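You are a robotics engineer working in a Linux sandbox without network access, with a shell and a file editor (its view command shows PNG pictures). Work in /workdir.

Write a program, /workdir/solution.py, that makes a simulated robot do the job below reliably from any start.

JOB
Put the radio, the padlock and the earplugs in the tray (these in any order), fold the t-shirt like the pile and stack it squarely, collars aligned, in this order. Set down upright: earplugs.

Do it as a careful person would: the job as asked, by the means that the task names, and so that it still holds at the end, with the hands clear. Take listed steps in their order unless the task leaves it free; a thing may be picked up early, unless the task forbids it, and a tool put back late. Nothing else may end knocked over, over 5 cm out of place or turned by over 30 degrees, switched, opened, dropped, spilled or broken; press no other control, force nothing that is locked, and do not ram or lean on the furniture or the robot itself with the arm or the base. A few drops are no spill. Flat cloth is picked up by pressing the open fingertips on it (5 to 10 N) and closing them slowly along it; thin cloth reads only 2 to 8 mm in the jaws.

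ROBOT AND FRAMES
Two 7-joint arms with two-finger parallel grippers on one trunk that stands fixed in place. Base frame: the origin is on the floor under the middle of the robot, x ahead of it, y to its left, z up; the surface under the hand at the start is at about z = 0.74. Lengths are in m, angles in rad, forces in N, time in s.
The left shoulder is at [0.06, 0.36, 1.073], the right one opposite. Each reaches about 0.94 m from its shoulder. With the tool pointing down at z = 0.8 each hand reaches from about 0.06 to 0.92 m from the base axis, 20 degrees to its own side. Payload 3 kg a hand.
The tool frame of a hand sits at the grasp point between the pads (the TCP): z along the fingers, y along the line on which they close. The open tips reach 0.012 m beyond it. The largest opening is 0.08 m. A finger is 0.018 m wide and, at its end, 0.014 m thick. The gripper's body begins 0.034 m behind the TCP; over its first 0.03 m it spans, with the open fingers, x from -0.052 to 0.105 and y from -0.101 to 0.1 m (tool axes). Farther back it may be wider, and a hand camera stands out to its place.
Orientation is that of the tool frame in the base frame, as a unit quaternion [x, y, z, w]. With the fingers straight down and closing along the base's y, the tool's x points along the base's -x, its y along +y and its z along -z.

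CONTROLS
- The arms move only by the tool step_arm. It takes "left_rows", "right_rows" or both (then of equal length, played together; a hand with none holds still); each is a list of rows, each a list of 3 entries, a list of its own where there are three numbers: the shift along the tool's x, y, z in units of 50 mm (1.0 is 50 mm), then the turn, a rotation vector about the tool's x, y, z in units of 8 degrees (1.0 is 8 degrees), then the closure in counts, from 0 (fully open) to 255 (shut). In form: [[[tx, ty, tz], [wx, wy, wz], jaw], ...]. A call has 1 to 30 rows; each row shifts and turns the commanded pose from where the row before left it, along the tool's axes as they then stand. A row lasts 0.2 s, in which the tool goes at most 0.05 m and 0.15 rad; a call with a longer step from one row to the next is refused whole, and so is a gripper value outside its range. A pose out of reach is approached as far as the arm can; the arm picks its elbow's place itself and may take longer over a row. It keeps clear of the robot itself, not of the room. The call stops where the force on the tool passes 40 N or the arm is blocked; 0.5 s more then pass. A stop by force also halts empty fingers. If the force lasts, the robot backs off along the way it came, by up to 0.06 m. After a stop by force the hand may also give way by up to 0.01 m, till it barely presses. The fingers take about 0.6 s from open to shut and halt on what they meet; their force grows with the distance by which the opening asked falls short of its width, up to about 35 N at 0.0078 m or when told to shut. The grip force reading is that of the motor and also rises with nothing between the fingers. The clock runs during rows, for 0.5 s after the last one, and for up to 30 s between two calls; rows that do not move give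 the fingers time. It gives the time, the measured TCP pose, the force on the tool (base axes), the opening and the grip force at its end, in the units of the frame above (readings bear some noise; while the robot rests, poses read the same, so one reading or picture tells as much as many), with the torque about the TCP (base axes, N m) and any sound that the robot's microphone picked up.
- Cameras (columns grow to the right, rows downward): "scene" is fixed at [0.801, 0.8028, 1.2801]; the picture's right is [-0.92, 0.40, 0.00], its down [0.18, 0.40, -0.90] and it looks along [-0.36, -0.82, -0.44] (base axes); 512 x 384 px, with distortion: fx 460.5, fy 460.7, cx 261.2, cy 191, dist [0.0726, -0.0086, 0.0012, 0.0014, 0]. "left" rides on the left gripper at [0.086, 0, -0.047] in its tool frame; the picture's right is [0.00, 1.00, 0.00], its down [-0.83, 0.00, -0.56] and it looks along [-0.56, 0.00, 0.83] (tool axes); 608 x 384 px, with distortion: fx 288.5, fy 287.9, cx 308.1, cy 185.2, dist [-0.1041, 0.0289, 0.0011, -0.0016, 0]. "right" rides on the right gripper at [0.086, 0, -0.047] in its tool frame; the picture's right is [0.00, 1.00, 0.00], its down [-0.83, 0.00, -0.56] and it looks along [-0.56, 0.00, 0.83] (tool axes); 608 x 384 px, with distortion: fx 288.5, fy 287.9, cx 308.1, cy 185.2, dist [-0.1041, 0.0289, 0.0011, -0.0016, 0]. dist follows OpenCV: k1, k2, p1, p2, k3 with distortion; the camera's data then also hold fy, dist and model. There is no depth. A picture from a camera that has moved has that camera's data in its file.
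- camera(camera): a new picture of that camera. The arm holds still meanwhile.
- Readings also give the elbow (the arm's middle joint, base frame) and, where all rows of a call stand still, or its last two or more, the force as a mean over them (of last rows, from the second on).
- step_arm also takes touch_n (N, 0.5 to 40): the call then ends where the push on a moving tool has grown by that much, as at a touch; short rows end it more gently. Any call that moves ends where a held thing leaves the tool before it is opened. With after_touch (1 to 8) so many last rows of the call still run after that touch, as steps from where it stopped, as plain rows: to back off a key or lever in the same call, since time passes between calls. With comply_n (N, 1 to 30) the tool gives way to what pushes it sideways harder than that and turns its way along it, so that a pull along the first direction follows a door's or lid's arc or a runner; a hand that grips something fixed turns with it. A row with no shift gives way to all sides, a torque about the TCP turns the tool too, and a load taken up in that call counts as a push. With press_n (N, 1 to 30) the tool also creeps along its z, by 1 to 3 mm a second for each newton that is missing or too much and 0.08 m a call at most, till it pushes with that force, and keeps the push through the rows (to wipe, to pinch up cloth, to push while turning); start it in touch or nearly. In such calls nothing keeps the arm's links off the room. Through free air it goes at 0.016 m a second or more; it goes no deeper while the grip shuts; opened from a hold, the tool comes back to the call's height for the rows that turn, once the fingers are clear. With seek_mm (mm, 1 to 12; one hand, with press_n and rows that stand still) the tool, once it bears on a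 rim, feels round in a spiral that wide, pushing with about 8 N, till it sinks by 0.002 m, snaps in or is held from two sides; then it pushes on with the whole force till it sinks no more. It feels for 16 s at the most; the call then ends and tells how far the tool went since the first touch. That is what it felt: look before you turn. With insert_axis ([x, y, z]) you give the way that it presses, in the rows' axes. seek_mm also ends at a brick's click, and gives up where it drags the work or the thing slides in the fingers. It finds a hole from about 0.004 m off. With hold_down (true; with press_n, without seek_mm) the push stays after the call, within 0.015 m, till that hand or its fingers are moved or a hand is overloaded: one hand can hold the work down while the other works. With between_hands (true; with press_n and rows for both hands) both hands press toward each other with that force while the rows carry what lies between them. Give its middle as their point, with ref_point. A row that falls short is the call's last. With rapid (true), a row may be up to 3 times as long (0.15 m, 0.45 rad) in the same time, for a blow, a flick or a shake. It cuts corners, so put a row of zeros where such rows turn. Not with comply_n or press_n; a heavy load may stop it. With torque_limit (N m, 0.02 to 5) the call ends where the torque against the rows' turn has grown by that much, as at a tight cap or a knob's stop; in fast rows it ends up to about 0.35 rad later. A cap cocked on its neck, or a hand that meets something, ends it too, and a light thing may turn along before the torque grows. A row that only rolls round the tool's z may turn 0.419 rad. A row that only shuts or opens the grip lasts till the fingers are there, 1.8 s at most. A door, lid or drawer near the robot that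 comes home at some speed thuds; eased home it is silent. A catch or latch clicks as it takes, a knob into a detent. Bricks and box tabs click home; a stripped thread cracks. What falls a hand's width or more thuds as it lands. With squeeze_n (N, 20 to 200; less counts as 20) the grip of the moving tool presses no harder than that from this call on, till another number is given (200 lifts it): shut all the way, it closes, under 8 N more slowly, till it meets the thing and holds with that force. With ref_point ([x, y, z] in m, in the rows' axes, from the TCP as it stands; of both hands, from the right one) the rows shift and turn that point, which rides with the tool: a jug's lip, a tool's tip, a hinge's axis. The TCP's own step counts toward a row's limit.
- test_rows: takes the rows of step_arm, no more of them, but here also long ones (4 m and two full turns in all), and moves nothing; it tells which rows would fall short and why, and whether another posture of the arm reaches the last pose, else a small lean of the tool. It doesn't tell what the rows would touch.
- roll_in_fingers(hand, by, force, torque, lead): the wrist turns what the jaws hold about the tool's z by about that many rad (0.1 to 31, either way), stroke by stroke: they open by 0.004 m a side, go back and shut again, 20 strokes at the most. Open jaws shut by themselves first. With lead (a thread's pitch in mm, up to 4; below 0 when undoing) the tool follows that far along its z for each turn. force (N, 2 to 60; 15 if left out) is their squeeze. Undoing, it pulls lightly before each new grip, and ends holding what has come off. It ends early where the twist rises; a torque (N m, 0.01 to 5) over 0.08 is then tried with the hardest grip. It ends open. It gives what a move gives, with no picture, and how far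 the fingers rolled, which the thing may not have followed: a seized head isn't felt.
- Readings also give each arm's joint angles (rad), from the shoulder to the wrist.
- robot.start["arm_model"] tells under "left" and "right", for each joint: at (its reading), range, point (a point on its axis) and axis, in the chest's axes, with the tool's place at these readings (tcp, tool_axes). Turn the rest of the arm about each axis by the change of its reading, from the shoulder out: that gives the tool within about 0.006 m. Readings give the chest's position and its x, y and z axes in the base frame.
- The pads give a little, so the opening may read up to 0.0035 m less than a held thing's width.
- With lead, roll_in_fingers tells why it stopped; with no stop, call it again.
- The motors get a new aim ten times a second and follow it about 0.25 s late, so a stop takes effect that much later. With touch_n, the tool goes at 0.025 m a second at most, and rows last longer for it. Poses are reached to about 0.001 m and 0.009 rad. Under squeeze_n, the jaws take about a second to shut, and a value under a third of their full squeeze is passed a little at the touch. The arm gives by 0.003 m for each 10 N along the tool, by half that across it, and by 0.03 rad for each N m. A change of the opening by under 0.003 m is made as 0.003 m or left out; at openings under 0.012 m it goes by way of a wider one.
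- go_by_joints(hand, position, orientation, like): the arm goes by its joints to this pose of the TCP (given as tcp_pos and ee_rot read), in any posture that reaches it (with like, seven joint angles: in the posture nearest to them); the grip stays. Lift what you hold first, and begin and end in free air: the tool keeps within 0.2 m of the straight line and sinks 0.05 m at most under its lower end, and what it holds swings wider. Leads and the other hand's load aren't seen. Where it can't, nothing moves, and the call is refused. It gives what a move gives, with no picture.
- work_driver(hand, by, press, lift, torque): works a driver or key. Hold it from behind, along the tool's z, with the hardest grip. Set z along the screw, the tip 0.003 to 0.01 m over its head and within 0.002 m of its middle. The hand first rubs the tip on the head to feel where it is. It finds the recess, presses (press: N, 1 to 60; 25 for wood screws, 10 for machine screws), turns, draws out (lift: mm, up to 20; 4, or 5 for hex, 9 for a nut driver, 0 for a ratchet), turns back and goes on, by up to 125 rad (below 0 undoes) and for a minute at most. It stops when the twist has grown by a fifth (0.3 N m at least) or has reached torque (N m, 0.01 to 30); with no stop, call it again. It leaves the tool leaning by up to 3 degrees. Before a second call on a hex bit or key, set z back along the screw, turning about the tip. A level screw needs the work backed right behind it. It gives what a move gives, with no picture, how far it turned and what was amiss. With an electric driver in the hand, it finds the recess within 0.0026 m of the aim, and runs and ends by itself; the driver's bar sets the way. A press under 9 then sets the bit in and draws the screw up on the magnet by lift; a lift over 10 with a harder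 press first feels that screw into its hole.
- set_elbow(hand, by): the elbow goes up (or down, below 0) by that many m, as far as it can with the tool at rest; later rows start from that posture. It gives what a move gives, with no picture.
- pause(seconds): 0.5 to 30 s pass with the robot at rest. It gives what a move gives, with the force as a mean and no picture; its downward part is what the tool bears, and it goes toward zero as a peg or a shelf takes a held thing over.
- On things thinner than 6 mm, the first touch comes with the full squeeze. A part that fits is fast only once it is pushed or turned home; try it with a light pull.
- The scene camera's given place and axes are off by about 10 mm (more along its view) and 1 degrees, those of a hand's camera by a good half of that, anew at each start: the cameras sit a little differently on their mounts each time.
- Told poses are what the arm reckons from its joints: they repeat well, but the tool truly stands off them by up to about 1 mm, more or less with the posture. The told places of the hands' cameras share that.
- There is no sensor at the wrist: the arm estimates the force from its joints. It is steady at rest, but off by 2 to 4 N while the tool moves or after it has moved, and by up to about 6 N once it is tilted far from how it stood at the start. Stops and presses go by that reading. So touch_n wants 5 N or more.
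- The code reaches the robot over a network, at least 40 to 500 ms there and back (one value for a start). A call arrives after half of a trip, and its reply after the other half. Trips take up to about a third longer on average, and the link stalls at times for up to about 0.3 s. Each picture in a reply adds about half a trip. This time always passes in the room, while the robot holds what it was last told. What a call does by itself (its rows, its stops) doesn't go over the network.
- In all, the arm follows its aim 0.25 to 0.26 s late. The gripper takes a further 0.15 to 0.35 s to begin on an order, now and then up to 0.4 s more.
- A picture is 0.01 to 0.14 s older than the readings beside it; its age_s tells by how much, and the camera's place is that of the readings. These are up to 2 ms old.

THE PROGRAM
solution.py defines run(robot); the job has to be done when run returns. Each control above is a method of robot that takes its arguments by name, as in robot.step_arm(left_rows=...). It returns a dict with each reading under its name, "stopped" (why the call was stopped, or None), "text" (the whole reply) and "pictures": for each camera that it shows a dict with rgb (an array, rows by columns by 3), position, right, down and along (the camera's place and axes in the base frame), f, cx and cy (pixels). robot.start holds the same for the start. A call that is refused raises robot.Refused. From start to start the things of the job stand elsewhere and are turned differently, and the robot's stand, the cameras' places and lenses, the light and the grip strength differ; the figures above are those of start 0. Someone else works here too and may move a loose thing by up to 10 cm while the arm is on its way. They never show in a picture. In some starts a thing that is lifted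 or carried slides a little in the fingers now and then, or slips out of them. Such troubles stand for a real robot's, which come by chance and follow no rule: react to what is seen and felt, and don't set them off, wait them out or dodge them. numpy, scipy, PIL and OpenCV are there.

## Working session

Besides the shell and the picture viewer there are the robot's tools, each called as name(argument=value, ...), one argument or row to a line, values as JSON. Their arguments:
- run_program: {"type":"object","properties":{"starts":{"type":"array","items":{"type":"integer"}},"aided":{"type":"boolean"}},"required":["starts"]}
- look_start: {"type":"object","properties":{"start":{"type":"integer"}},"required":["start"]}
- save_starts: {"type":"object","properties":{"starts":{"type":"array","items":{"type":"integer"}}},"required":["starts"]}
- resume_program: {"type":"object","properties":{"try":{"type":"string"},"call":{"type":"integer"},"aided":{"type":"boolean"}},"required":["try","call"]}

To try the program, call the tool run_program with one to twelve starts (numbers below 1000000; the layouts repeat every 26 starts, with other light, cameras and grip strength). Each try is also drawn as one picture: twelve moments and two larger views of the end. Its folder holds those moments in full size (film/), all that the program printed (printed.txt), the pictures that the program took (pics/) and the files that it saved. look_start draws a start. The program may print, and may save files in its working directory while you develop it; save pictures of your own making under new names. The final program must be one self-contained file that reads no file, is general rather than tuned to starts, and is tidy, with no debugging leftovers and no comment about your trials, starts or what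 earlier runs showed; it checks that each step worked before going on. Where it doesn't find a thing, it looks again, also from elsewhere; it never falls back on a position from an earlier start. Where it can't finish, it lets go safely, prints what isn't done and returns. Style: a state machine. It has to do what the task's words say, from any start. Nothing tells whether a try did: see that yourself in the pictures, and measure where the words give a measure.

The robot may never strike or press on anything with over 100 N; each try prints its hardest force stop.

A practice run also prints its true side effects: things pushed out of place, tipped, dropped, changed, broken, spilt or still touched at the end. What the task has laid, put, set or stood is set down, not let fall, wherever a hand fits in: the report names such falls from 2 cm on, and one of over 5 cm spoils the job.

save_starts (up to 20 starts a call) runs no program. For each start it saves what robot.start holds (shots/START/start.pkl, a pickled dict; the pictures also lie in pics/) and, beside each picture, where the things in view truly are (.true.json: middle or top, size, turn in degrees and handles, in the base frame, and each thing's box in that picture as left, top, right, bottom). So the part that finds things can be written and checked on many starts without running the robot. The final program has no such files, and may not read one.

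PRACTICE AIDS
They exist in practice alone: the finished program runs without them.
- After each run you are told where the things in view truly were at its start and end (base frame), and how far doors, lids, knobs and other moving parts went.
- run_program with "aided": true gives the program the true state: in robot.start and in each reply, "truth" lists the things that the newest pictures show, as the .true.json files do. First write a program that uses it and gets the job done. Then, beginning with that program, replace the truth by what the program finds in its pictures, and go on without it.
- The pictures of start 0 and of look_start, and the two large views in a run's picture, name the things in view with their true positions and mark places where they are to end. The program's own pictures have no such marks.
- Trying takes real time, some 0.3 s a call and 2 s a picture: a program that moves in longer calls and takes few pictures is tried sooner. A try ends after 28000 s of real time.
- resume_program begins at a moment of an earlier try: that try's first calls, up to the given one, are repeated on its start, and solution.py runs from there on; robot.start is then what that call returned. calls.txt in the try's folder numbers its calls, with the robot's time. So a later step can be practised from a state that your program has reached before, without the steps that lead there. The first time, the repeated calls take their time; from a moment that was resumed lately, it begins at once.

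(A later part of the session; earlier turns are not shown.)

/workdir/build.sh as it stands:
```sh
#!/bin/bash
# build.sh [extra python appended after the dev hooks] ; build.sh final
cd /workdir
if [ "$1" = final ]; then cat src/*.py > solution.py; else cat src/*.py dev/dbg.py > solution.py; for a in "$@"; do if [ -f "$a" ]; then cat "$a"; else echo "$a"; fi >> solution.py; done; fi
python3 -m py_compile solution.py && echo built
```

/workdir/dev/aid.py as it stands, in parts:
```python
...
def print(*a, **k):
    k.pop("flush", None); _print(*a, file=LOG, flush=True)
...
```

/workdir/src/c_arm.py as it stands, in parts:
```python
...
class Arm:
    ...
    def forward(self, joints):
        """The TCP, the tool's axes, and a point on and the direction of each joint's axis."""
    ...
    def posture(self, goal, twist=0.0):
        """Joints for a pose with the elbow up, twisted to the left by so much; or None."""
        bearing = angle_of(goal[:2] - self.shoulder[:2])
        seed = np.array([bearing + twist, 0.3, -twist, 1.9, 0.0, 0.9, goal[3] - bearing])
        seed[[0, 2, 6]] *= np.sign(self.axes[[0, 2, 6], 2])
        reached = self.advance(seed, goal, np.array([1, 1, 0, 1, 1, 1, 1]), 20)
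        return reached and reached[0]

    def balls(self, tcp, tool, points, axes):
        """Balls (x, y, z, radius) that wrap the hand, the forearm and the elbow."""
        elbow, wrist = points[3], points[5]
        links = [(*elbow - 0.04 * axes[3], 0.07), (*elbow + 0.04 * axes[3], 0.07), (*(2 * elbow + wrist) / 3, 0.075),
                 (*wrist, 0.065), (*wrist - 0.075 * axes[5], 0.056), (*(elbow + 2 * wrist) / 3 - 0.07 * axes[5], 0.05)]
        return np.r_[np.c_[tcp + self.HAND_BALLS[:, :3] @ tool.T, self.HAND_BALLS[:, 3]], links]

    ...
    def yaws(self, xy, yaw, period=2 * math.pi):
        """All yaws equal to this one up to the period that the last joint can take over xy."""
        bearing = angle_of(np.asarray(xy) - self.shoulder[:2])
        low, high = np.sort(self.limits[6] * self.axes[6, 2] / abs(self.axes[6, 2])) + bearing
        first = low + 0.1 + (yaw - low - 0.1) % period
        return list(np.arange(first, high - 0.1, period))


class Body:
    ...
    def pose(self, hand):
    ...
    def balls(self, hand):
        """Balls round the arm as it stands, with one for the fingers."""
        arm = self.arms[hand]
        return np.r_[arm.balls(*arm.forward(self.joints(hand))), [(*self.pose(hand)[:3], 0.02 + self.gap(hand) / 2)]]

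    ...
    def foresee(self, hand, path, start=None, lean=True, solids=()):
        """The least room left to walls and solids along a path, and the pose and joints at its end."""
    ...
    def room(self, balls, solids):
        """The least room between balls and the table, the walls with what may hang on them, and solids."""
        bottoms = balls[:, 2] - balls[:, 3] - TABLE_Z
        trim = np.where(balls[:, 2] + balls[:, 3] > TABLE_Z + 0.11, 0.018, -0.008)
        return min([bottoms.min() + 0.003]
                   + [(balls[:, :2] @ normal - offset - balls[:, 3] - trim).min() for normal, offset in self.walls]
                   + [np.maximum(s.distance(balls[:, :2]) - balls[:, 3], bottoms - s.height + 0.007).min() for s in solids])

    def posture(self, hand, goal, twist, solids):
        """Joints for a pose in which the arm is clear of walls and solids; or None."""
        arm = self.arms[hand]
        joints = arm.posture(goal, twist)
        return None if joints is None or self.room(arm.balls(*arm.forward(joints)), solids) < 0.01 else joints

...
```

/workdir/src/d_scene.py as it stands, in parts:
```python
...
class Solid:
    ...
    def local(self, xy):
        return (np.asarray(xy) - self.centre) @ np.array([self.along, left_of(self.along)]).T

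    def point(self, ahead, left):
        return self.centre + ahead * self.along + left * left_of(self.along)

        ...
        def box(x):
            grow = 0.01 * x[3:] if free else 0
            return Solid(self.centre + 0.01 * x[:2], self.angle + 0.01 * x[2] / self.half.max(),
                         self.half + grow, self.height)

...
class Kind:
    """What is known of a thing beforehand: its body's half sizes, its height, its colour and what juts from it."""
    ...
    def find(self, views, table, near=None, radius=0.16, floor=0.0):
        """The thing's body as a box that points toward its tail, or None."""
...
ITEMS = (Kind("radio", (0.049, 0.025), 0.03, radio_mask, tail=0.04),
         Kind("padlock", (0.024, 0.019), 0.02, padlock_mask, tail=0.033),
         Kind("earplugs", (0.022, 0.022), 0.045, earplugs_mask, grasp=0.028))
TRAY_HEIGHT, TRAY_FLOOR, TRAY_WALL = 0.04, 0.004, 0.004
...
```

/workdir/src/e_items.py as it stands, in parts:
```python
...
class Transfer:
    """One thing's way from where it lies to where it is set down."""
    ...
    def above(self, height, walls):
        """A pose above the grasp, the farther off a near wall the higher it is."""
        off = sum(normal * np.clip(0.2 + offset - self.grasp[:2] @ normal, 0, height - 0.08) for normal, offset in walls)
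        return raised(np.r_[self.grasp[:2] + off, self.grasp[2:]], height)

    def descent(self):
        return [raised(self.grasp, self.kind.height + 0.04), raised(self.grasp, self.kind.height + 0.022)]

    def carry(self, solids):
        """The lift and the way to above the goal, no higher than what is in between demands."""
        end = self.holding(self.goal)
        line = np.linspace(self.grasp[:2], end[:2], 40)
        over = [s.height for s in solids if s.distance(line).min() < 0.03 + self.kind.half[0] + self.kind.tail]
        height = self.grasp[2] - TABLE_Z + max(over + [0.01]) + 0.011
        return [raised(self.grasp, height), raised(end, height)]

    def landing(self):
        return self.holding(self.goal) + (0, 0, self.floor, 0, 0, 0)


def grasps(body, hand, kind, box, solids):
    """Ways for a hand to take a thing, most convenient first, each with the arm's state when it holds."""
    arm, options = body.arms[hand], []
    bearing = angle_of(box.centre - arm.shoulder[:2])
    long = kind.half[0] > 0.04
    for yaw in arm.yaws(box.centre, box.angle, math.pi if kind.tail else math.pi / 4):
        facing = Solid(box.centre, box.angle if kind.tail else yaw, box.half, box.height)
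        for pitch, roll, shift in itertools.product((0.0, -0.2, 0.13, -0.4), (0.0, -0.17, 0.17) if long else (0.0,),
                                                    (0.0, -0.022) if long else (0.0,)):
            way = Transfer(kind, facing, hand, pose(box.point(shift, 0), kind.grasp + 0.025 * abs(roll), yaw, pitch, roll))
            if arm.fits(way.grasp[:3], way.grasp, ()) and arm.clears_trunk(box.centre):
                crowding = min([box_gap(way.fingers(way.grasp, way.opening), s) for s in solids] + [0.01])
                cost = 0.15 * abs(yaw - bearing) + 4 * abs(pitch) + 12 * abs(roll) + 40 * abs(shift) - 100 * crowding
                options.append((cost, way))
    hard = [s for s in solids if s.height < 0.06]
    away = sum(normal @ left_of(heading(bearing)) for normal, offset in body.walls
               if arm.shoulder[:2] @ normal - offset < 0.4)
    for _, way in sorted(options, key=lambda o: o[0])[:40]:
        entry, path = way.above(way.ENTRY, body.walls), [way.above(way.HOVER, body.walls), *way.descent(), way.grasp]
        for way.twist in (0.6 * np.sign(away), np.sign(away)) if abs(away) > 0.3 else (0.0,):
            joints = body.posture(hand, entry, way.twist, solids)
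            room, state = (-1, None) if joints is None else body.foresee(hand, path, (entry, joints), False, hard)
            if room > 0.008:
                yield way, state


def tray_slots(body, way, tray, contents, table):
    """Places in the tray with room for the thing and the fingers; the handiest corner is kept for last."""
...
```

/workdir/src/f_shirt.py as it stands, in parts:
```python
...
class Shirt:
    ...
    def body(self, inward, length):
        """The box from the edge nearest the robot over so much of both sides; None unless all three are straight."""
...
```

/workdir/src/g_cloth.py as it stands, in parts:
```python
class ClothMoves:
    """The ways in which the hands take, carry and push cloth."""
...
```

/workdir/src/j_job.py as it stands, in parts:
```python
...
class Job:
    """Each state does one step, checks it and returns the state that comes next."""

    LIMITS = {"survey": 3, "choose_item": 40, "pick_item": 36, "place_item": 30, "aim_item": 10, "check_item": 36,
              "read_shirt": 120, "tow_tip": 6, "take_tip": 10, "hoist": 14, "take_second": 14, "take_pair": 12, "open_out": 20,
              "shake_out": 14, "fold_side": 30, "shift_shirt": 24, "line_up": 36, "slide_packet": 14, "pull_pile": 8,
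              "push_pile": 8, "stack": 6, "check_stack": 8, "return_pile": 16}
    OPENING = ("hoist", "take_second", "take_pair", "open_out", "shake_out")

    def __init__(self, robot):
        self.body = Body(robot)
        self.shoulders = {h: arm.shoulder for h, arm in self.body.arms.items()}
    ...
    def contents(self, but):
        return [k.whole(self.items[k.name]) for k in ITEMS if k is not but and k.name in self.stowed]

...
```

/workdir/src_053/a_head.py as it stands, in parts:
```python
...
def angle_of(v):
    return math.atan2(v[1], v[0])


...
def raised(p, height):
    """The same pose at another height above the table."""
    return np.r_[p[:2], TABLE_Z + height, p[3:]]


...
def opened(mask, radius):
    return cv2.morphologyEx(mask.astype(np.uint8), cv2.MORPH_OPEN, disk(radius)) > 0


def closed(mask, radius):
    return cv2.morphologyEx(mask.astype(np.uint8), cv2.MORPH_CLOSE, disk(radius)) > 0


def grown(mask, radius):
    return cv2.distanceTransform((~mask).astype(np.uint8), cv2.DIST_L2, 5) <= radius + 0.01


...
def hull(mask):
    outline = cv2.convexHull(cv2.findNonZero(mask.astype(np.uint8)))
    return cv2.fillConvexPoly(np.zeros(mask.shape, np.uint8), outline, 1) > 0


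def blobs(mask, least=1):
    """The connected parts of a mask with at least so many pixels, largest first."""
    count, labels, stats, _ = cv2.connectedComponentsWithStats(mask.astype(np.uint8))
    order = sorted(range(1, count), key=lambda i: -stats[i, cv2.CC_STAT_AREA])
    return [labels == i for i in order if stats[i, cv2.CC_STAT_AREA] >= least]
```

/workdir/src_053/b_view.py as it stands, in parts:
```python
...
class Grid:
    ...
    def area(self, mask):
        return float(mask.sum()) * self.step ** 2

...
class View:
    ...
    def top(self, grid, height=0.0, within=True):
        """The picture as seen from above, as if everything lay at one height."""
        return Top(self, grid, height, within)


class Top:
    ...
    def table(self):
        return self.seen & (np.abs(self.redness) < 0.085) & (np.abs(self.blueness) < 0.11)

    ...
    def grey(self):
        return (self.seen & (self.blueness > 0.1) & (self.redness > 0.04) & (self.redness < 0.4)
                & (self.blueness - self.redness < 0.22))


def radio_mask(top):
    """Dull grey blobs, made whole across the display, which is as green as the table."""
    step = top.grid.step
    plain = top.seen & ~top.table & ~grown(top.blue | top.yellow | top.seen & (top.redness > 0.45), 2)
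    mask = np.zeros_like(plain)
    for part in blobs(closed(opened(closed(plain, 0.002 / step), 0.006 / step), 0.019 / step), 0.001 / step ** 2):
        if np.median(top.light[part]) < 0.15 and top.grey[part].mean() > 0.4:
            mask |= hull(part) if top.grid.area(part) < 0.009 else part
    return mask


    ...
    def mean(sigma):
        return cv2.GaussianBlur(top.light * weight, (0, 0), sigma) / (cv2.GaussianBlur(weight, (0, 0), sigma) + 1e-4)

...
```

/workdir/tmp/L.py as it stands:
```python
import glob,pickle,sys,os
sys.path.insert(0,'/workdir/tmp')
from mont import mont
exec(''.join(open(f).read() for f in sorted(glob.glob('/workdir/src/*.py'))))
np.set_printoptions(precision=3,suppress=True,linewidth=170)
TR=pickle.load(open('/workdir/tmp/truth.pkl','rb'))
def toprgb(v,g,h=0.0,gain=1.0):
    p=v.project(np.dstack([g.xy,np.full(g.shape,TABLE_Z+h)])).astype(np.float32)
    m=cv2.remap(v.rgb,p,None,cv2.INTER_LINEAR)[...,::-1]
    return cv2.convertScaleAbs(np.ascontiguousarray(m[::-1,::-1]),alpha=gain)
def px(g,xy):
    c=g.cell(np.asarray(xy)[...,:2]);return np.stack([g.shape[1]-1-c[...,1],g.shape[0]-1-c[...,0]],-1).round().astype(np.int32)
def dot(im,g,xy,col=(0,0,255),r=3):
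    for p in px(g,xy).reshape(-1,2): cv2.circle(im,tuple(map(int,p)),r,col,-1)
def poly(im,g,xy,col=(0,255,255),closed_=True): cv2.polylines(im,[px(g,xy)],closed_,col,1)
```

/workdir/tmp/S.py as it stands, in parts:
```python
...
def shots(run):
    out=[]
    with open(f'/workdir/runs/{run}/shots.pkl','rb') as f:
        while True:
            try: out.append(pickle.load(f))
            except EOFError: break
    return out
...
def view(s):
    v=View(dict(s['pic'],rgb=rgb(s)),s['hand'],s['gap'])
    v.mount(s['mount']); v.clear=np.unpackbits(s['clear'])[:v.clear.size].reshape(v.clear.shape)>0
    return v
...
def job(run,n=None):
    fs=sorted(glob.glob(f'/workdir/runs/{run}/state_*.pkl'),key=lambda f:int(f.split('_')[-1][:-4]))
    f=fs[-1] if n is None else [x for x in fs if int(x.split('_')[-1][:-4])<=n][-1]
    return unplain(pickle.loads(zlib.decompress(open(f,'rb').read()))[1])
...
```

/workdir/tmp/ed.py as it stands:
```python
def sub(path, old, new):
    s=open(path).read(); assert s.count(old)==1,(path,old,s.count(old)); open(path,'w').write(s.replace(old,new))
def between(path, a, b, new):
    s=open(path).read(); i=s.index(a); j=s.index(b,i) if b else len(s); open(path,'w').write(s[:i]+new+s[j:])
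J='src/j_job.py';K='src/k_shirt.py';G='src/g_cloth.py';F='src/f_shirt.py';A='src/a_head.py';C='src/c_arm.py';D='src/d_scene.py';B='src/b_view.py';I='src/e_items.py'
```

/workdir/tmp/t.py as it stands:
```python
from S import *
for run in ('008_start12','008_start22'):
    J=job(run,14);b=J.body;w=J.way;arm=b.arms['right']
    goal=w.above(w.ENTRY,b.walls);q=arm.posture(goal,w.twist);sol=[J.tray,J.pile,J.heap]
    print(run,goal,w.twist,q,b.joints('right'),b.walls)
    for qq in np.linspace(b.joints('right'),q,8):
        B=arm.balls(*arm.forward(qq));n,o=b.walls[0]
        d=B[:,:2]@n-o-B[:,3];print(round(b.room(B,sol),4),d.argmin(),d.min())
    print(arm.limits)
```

View /workdir/tmp/a.png

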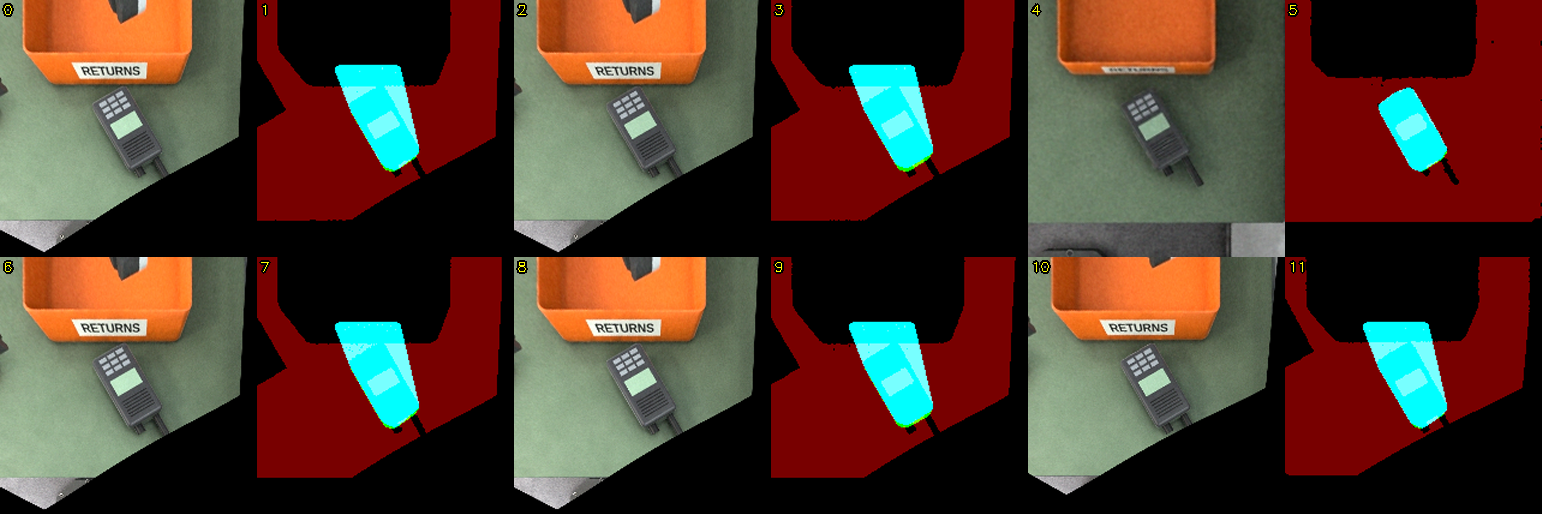

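```bash
cd /workdir; export PYTHONPATH=$PYTHONPATH:tmp; cp -r src src_055; python3 - <<'E'
from ed import *
sub(B,'''    """Dull grey blobs, made whole across the display, which is as green as the table."""
    step = top.grid.step
    plain = top.seen & ~top.table & ~grown(top.blue | top.yellow | top.seen & (top.redness > 0.45), 2)
    mask = np.zeros_like(plain)
    for part in blobs(closed(opened(closed(plain, 0.002 / step), 0.006 / step), 0.019 / step), 0.001 / step ** 2):
''','''    """Dull grey blobs, made whole across the display, which is as green as the table."""
    step = top.grid.step
    plain = top.seen & ~top.table & ~grown(top.blue | top.yellow | top.seen & (top.redness > 0.45), 2)
    dull, mask = np.zeros((2,) + plain.shape, bool)
    for part in blobs(opened(closed(plain, 0.002 / step), 0.006 / step)):
        dull |= part & (np.median(top.light[part]) < 0.3)
    for part in blobs(closed(dull, 0.019 / step), 0.001 / step ** 2):
''')
E
cat > tmp/r2.py <<'E'
from S import *
def old(top):
    step = top.grid.step
    plain = top.seen & ~top.table & ~grown(top.blue | top.yellow | top.seen & (top.redness > 0.45), 2)
    mask = np.zeros_like(plain)
    for part in blobs(closed(opened(closed(plain, 0.002 / step), 0.006 / step), 0.019 / step), 0.001 / step ** 2):
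        if np.median(top.light[part]) < 0.15 and top.grey[part].mean() > 0.4:
            mask |= hull(part) if top.grid.area(part) < 0.009 else part
    return mask
k=ITEMS[0];k0=Kind("radio", (0.049, 0.025), 0.03, old, tail=0.04)
for d in sorted(glob.glob('runs/05[0-5]_*')+glob.glob('runs/04[3-9]_*')):
    run=d[5:]
    try: S=shots(run);j=job(run,15)
    except Exception as e: continue
    if j.table is None: continue
    done=set()
    for i,x in enumerate(S):
        if x['state'] in ('pick_item','check_item') and x['state'] not in done:
            t=[t for n,t in x['truth'].items() if 'radio' in n]
            if not t: continue
            done.add(x['state']);v=view(x);c=np.array(t[0]['centre'][:2]);fl=0.004*(x['state']=='check_item')
            a,b=k0.find([v],j.table,c,floor=fl),k.find([v],j.table,c,floor=fl)
            f=lambda b: None if b is None else (np.round(1000*(b.centre-c)),round(b.angle%(2*np.pi),2))
            same=(a is None and b is None) or (a and b and np.linalg.norm(a.centre-b.centre)<0.001)
            if not same or a is None: print(run,i,x['state'],f(a),f(b),flush=True)
E
time python3 tmp/r2.py
```

```text
053_start53 10 check_item None None
055_start66 9 pick_item None (array([31., 12.]), np.float64(3.63))
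055_start66 10 check_item None (array([27., 11.]), np.float64(3.63))
055_start77 9 pick_item None None
055_start77 11 check_item None None
real	0m11.148s
user	0m10.780s
sys	0m0.690s
```

```bash
cd /workdir; export PYTHONPATH=$PYTHONPATH:tmp; python3 tmp/S.py tmp/a.png 3 0.8 055_start77:3,7,8; cat > tmp/r3.py <<'E'
from S import *
j=job('055_start77',55);j.barred=[];j.cloth=ClothMoves(j.body);k=ITEMS[0];box=j.items['radio'];body=j.body
print(box.centre,box.angle,j.tray.centre,j.tray.angle,body.walls,j.table.edge)
for n in ('padlock','earplugs'):print(n,j.items[n].centre)
solids=j.solids(k);hand='right';arm=body.arms[hand]
bearing = angle_of(box.centre - arm.shoulder[:2])
print('bearing',bearing,arm.yaws(box.centre, box.angle, math.pi))
hard = [s for s in solids if s.height < 0.06]
for yaw in arm.yaws(box.centre, box.angle, math.pi):
  for pitch, roll, shift in itertools.product((0.0, -0.2, 0.13, -0.4), (0.0, -0.17, 0.17), (0.0, -0.022)):
    way = Transfer(k, box, hand, pose(box.point(shift, 0), k.grasp + 0.025 * abs(roll), yaw, pitch, roll))
    entry, path = way.above(way.ENTRY, body.walls), [way.above(way.HOVER, body.walls), *way.descent(), way.grasp]
    out=[]
    for tw in (-1,-0.6,0,0.6,1,1.4):
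        q=arm.posture(entry,tw)
        if q is None: out.append(None);continue
        r0=body.room(arm.balls(*arm.forward(q)), solids)
        out.append((round(r0,3),round(body.foresee(hand, path, (entry, q), False, hard)[0],3)))
    print(round(yaw,2),pitch,roll,shift,out)
E
python3 tmp/r3.py | sed 's/np.float64//g'
```

```text
[ 0.405 -0.645] 3.8282358480987977 [ 0.589 -0.547] 3.138467498610013 [(array([0., 1.]), (-0.7370000000000001)), (array([-1.,  0.]), (-1.087))] 0.28800000000000003
padlock [ 0.619 -0.582]
earplugs [ 0.625 -0.492]
bearing -0.691005107886325 [(-2.454949459080788), (0.686643194509005)]
-2.45 0.0 0.0 0.0 [((0.081), -1.0), ((0.08), -1.0), ((0.08), (-0.02)), None, None, None]
-2.45 0.0 0.0 -0.022 [((0.089), -1.0), ((0.088), -1.0), ((0.088), (-0.006)), None, None, None]
-2.45 0.0 -0.17 0.0 [((0.074), -1.0), ((0.074), (-0.036)), ((0.076), (-0.026)), ((0.065), (-0.026)), ((0.053), (-0.026)), None]
-2.45 0.0 -0.17 -0.022 [((0.082), -1.0), ((0.082), (-0.025)), ((0.081), (-0.012)), ((0.072), (-0.012)), ((0.063), (-0.012)), None]
-2.45 0.0 0.17 0.0 [((0.087), -1.0), ((0.088), -1.0), None, None, None, None]
-2.45 0.0 0.17 -0.022 [((0.095), -1.0), ((0.096), -1.0), None, None, None, None]
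-2.45 -0.2 0.0 0.0 [((0.074), (-0.026)), ((0.074), (-0.026)), ((0.074), (-0.026)), ((0.074), (-0.026)), ((0.06), (-0.026)), None]
-2.45 -0.2 0.0 -0.022 [((0.082), (-0.013)), ((0.082), (-0.013)), ((0.082), (-0.012)), ((0.082), (-0.013)), ((0.07), (-0.023)), None]
-2.45 -0.2 -0.17 0.0 [((0.059), (-0.045)), ((0.059), (-0.041)), ((0.059), (-0.041)), ((0.059), (-0.041)), ((0.054), (-0.041)), None]
-2.45 -0.2 -0.17 -0.022 [((0.067), (-0.034)), ((0.067), (-0.027)), ((0.067), (-0.027)), ((0.067), (-0.027)), ((0.063), (-0.027)), None]
-2.45 -0.2 0.17 0.0 [((0.08), (-0.02)), ((0.08), (-0.02)), ((0.08), (-0.019)), ((0.08), (-0.02)), None, None]
-2.45 -0.2 0.17 -0.022 [((0.088), (-0.006)), ((0.088), (-0.006)), ((0.088), (-0.006)), ((0.088), (-0.006)), None, None]
-2.45 0.13 0.0 0.0 [((0.085), -1.0), ((0.084), -1.0), None, None, None, None]
-2.45 0.13 0.0 -0.022 [((0.093), -1.0), ((0.092), -1.0), None, None, None, None]
-2.45 0.13 -0.17 0.0 [((0.078), -1.0), ((0.078), -1.0), ((0.076), (-0.022)), None, None, None]
-2.45 0.13 -0.17 -0.022 [((0.086), -1.0), ((0.086), -1.0), ((0.081), (-0.008)), None, None, None]
-2.45 0.13 0.17 0.0 [((0.092), -1.0), None, None, None, None, None]
-2.45 0.13 0.17 -0.022 [((0.1), -1.0), None, None, None, None, None]
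-2.45 -0.4 0.0 0.0 [((0.061), (-0.039)), ((0.061), (-0.039)), ((0.061), (-0.039)), ((0.061), (-0.039)), ((0.061), (-0.039)), None]
-2.45 -0.4 0.0 -0.022 [((0.069), (-0.025)), ((0.069), (-0.025)), ((0.069), (-0.025)), ((0.069), (-0.025)), ((0.069), (-0.025)), None]
-2.45 -0.4 -0.17 0.0 [((0.029), (-0.071)), ((0.029), (-0.071)), ((0.029), (-0.071)), ((0.029), (-0.071)), ((0.029), (-0.071)), ((0.017), (-0.071))]
-2.45 -0.4 -0.17 -0.022 [((0.037), (-0.057)), ((0.037), (-0.057)), ((0.037), (-0.057)), ((0.037), (-0.057)), ((0.037), (-0.057)), ((0.03), (-0.057))]
-2.45 -0.4 0.17 0.0 [((0.073), (-0.027)), ((0.073), (-0.027)), ((0.073), (-0.026)), ((0.073), (-0.027)), ((0.073), (-0.027)), None]
-2.45 -0.4 0.17 -0.022 [((0.081), (-0.013)), ((0.081), (-0.013)), ((0.082), (-0.013)), ((0.081), (-0.013)), ((0.081), (-0.013)), None]
0.69 0.0 0.0 0.0 [((0.081), (-0.054)), ((0.08), (-0.03)), ((0.08), (-0.02)), ((0.075), (-0.02)), ((0.058), (-0.02)), ((0.023), (-0.075))]
0.69 0.0 0.0 -0.022 [((0.089), (-0.044)), ((0.088), (-0.02)), ((0.088), (-0.006)), ((0.082), (-0.006)), ((0.067), (-0.006)), None]
0.69 0.0 -0.17 0.0 [((0.087), (-0.058)), ((0.088), (-0.051)), ((0.087), (-0.013)), ((0.079), (-0.013)), ((0.062), (-0.013)), ((0.021), (-0.057))]
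0.69 0.0 -0.17 -0.022 [((0.095), (-0.045)), ((0.096), (-0.039)), ((0.095), (0.001)), ((0.085), (0.001)), ((0.07), (0.001)), ((0.033), (-0.047))]
0.69 0.0 0.17 0.0 [((0.074), (-0.06)), ((0.074), (-0.036)), ((0.076), (-0.026)), ((0.065), (-0.026)), ((0.053), (-0.026)), ((0.017), (-0.08))]
0.69 0.0 0.17 -0.022 [((0.082), (-0.048)), ((0.082), (-0.025)), ((0.081), (-0.012)), ((0.072), (-0.012)), ((0.063), (-0.012)), ((0.032), (-0.062))]
0.69 -0.2 0.0 0.0 [((0.086), (-0.048)), ((0.086), (-0.037)), ((0.086), (-0.014)), ((0.082), (-0.014)), ((0.071), (-0.014)), ((0.03), (-0.055))]
0.69 -0.2 0.0 -0.022 [((0.094), (-0.035)), ((0.094), (-0.024)), ((0.094), (0.0)), ((0.089), (0.0)), ((0.08), (0.0)), ((-0.037), (-0.044))]
0.69 -0.2 -0.17 0.0 [((0.095), -1.0), ((0.095), (-0.032)), ((0.095), (-0.021)), ((0.09), (-0.005)), ((0.081), (-0.005)), None]
0.69 -0.2 -0.17 -0.022 [((0.103), (-0.021)), ((0.103), (-0.019)), ((0.103), (-0.007)), ((0.098), (0.009)), ((0.09), (0.009)), ((0.014), (-0.023))]
0.69 -0.2 0.17 0.0 [((0.08), (-0.056)), ((0.079), (-0.041)), ((0.077), (-0.02)), ((0.071), (-0.02)), ((0.064), (-0.021)), ((0.041), (-0.063))]
0.69 -0.2 0.17 -0.022 [((0.088), (-0.044)), ((0.086), (-0.029)), ((0.082), (-0.006)), ((0.079), (-0.006)), ((0.074), (-0.007)), ((0.057), (-0.049))]
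0.69 0.13 0.0 0.0 [((0.076), (-0.035)), ((0.076), (-0.024)), ((0.076), (-0.024)), ((0.076), (-0.024)), ((0.057), (-0.036)), ((0.016), (-0.082))]
0.69 0.13 0.0 -0.022 [((0.085), (-0.026)), ((0.084), (-0.01)), ((0.084), (-0.01)), ((0.084), (-0.01)), ((0.066), (-0.01)), None]
0.69 0.13 -0.17 0.0 [((0.082), (-0.018)), ((0.082), (-0.018)), ((0.083), (-0.018)), ((0.083), (-0.018)), ((0.059), -1.0), ((0.029), (-0.073))]
0.69 0.13 -0.17 -0.022 [((0.09), (-0.006)), ((0.09), (-0.004)), ((0.091), (-0.004)), ((0.09), (-0.004)), ((0.067), -1.0), ((0.036), (-0.063))]
0.69 0.13 0.17 0.0 [((0.068), (-0.052)), ((0.068), (-0.032)), ((0.068), (-0.032)), ((0.067), (-0.032)), ((0.052), (-0.032)), ((0.011), (-0.082))]
0.69 0.13 0.17 -0.022 [((0.076), (-0.041)), ((0.076), (-0.018)), ((0.076), (-0.018)), ((0.074), (-0.018)), ((0.062), (-0.018)), ((0.024), (-0.065))]
0.69 -0.4 0.0 0.0 [((0.093), (-0.026)), ((0.093), (-0.019)), ((0.093), (-0.007)), ((0.093), (-0.007)), ((0.093), (-0.007)), ((-0.039), (-0.037))]
0.69 -0.4 0.0 -0.022 [((0.101), (-0.012)), ((0.101), (-0.005)), ((0.101), (-0.0)), ((0.101), (-0.0)), ((0.101), (-0.0)), ((0.092), (-0.014))]
0.69 -0.4 -0.17 0.0 [((0.102), (-0.006)), ((0.102), (-0.004)), ((0.103), (0.001)), ((0.102), (0.002)), ((0.102), (0.002)), ((0.018), (-0.02))]
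0.69 -0.4 -0.17 -0.022 [((0.11), (0.003)), ((0.11), (0.002)), ((0.111), (0.003)), ((0.11), (0.003)), ((0.11), (0.003)), ((0.068), (0.003))]
0.69 -0.4 0.17 0.0 [((0.085), (-0.041)), ((0.085), (-0.031)), ((0.085), (-0.015)), ((0.085), (-0.015)), ((0.084), (-0.015)), ((0.077), -1.0)]
0.69 -0.4 0.17 -0.022 [((0.092), (-0.028)), ((0.093), (-0.018)), ((0.093), (-0.001)), ((0.093), (-0.001)), ((0.093), (-0.001)), ((0.093), (-0.001))]
```

View /workdir/tmp/a.png

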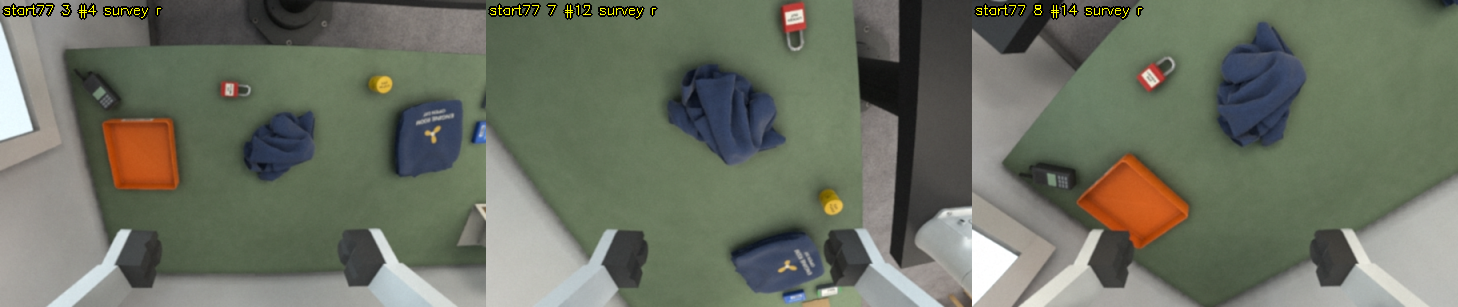

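```bash
cd /workdir; export PYTHONPATH=$PYTHONPATH:tmp; python3 - <<'E'
from ed import *
sub(I,'''itertools.product((0.0, -0.2, 0.13, -0.4), (0.0, -0.17, 0.17) if long else (0.0,),
                                                    (0.0, -0.022) if long else (0.0,)):''','''itertools.product((0.0, -0.2, 0.13, -0.3, -0.4), (0.0, -0.17, 0.17) if long else (0.0,),
                                                    (0.0, -0.022, -0.032) if long else (0.0,)):''')
sub(I,'''sorted(options, key=lambda o: o[0])[:40]:''','''sorted(options, key=lambda o: o[0]):''')
E
cat > tmp/r4.py <<'E'
from S import *
for n in (14,55):
  j=job('055_start77',n);j.barred=[];j.cloth=ClothMoves(j.body);k=ITEMS[0];box=j.items['radio'];body=j.body
  print(box.centre,box.angle)
  solids=j.solids(k)
  t=time.process_time()
  for way,state in grasps(body,'right',k,box,solids):
    slots = tray_slots(body, way, j.tray, j.contents(way.kind), j.table)
    rooms=[]
    way.floor=TRAY_FLOOR
    for way.goal in slots[:12]:
        path = way.carry(solids) + [way.landing(), raised(way.landing(), way.HOVER)]
        rooms.append(round(float(body.foresee(way.hand, path, state, False, [s for s in solids if s.height < 0.06])[0]),3))
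    print(way.grasp,box.local(way.grasp[:2]),way.twist,round(body.room(body.arms['right'].balls(*body.arms['right'].forward(state[1])),[s for s in solids if s.height < 0.06]),3),rooms,round(time.process_time()-t,1))
E
python3 tmp/r4.py
```

```text
[ 0.405 -0.645] 3.8282358480987977
[ 0.422 -0.631  0.76   0.687 -0.2   -0.17 ] [-0.022 -0.   ] 0.6 0.013 [0.009, -0.001, 0.009, 0.009, 0.002, 0.006, 0.004, 0.009, 0.009, 0.009, 0.009, 0.009] 0.9
[ 0.422 -0.631  0.76   0.687 -0.2   -0.17 ] [-0.022 -0.   ] 1.0 0.013 [0.009, -0.001, 0.009, 0.009, 0.002, 0.009, 0.004, 0.009, 0.009, 0.009, 0.009, 0.009] 1.0
[ 0.422 -0.631  0.76   0.687 -0.3   -0.17 ] [-0.022 -0.   ] 0.6 0.008 [0.013, 0.013, 0.013, 0.004, -0.008, 0.013, 0.013, 0.013, -0.0, 0.008, 0.006] 1.3
[ 0.422 -0.631  0.76   0.687 -0.3   -0.17 ] [-0.022 -0.   ] 1.0 0.008 [0.013, 0.013, 0.013, 0.004, -0.003, 0.013, 0.013, 0.013, 0.005, 0.012, 0.006] 1.4
[ 0.43  -0.625  0.76   0.687 -0.2   -0.17 ] [-0.032 -0.   ] 0.6 0.013 [0.018, 0.018, 0.001, 0.018, 0.005, 0.006, 0.018, 0.018, 0.018, 0.014, 0.018, 0.008] 1.6
[ 0.43  -0.625  0.76   0.687 -0.2   -0.17 ] [-0.032 -0.   ] 1.0 0.013 [0.018, 0.018, 0.001, 0.018, 0.005, 0.013, 0.018, 0.018, 0.018, 0.016, 0.018, 0.008] 1.7
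[ 0.43  -0.625  0.76   0.687 -0.3   -0.17 ] [-0.032 -0.   ] 0.6 0.008 [0.013, 0.013, 0.013, -0.009, 0.013, 0.013, -0.001, 0.004, 0.013, 0.007, 0.009] 2.0
[ 0.43  -0.625  0.76   0.687 -0.3   -0.17 ] [-0.032 -0.   ] 1.0 0.008 [0.013, 0.013, 0.013, -0.004, 0.013, 0.013, 0.004, 0.004, 0.013, 0.011, 0.009] 2.1
[ 0.405 -0.645] 3.8282358480987977
[ 0.422 -0.631  0.76   0.687 -0.2   -0.17 ] [-0.022 -0.   ] 0.6 0.013 [0.005, 0.009, 0.009] 0.8
[ 0.422 -0.631  0.76   0.687 -0.2   -0.17 ] [-0.022 -0.   ] 1.0 0.013 [0.007, 0.009, 0.009] 0.9
[ 0.422 -0.631  0.76   0.687 -0.3   -0.17 ] [-0.022 -0.   ] 0.6 0.008 [-0.01, 0.012, 0.012] 1.0
[ 0.422 -0.631  0.76   0.687 -0.3   -0.17 ] [-0.022 -0.   ] 1.0 0.008 [-0.004, 0.011, 0.011] 1.1
[ 0.43  -0.625  0.76   0.687 -0.2   -0.17 ] [-0.032 -0.   ] 0.6 0.013 [0.005, 0.015, 0.015] 1.3
[ 0.43  -0.625  0.76   0.687 -0.2   -0.17 ] [-0.032 -0.   ] 1.0 0.013 [0.012, 0.014, 0.014] 1.4
[ 0.43  -0.625  0.76   0.687 -0.3   -0.17 ] [-0.032 -0.   ] 0.6 0.008 [-0.01, 0.012, 0.012] 1.5
[ 0.43  -0.625  0.76   0.687 -0.3   -0.17 ] [-0.032 -0.   ] 1.0 0.008 [-0.004, 0.011, 0.011] 1.6
```

```bash
cd /workdir; ./build.sh dev/t.py
```

```text
built
```

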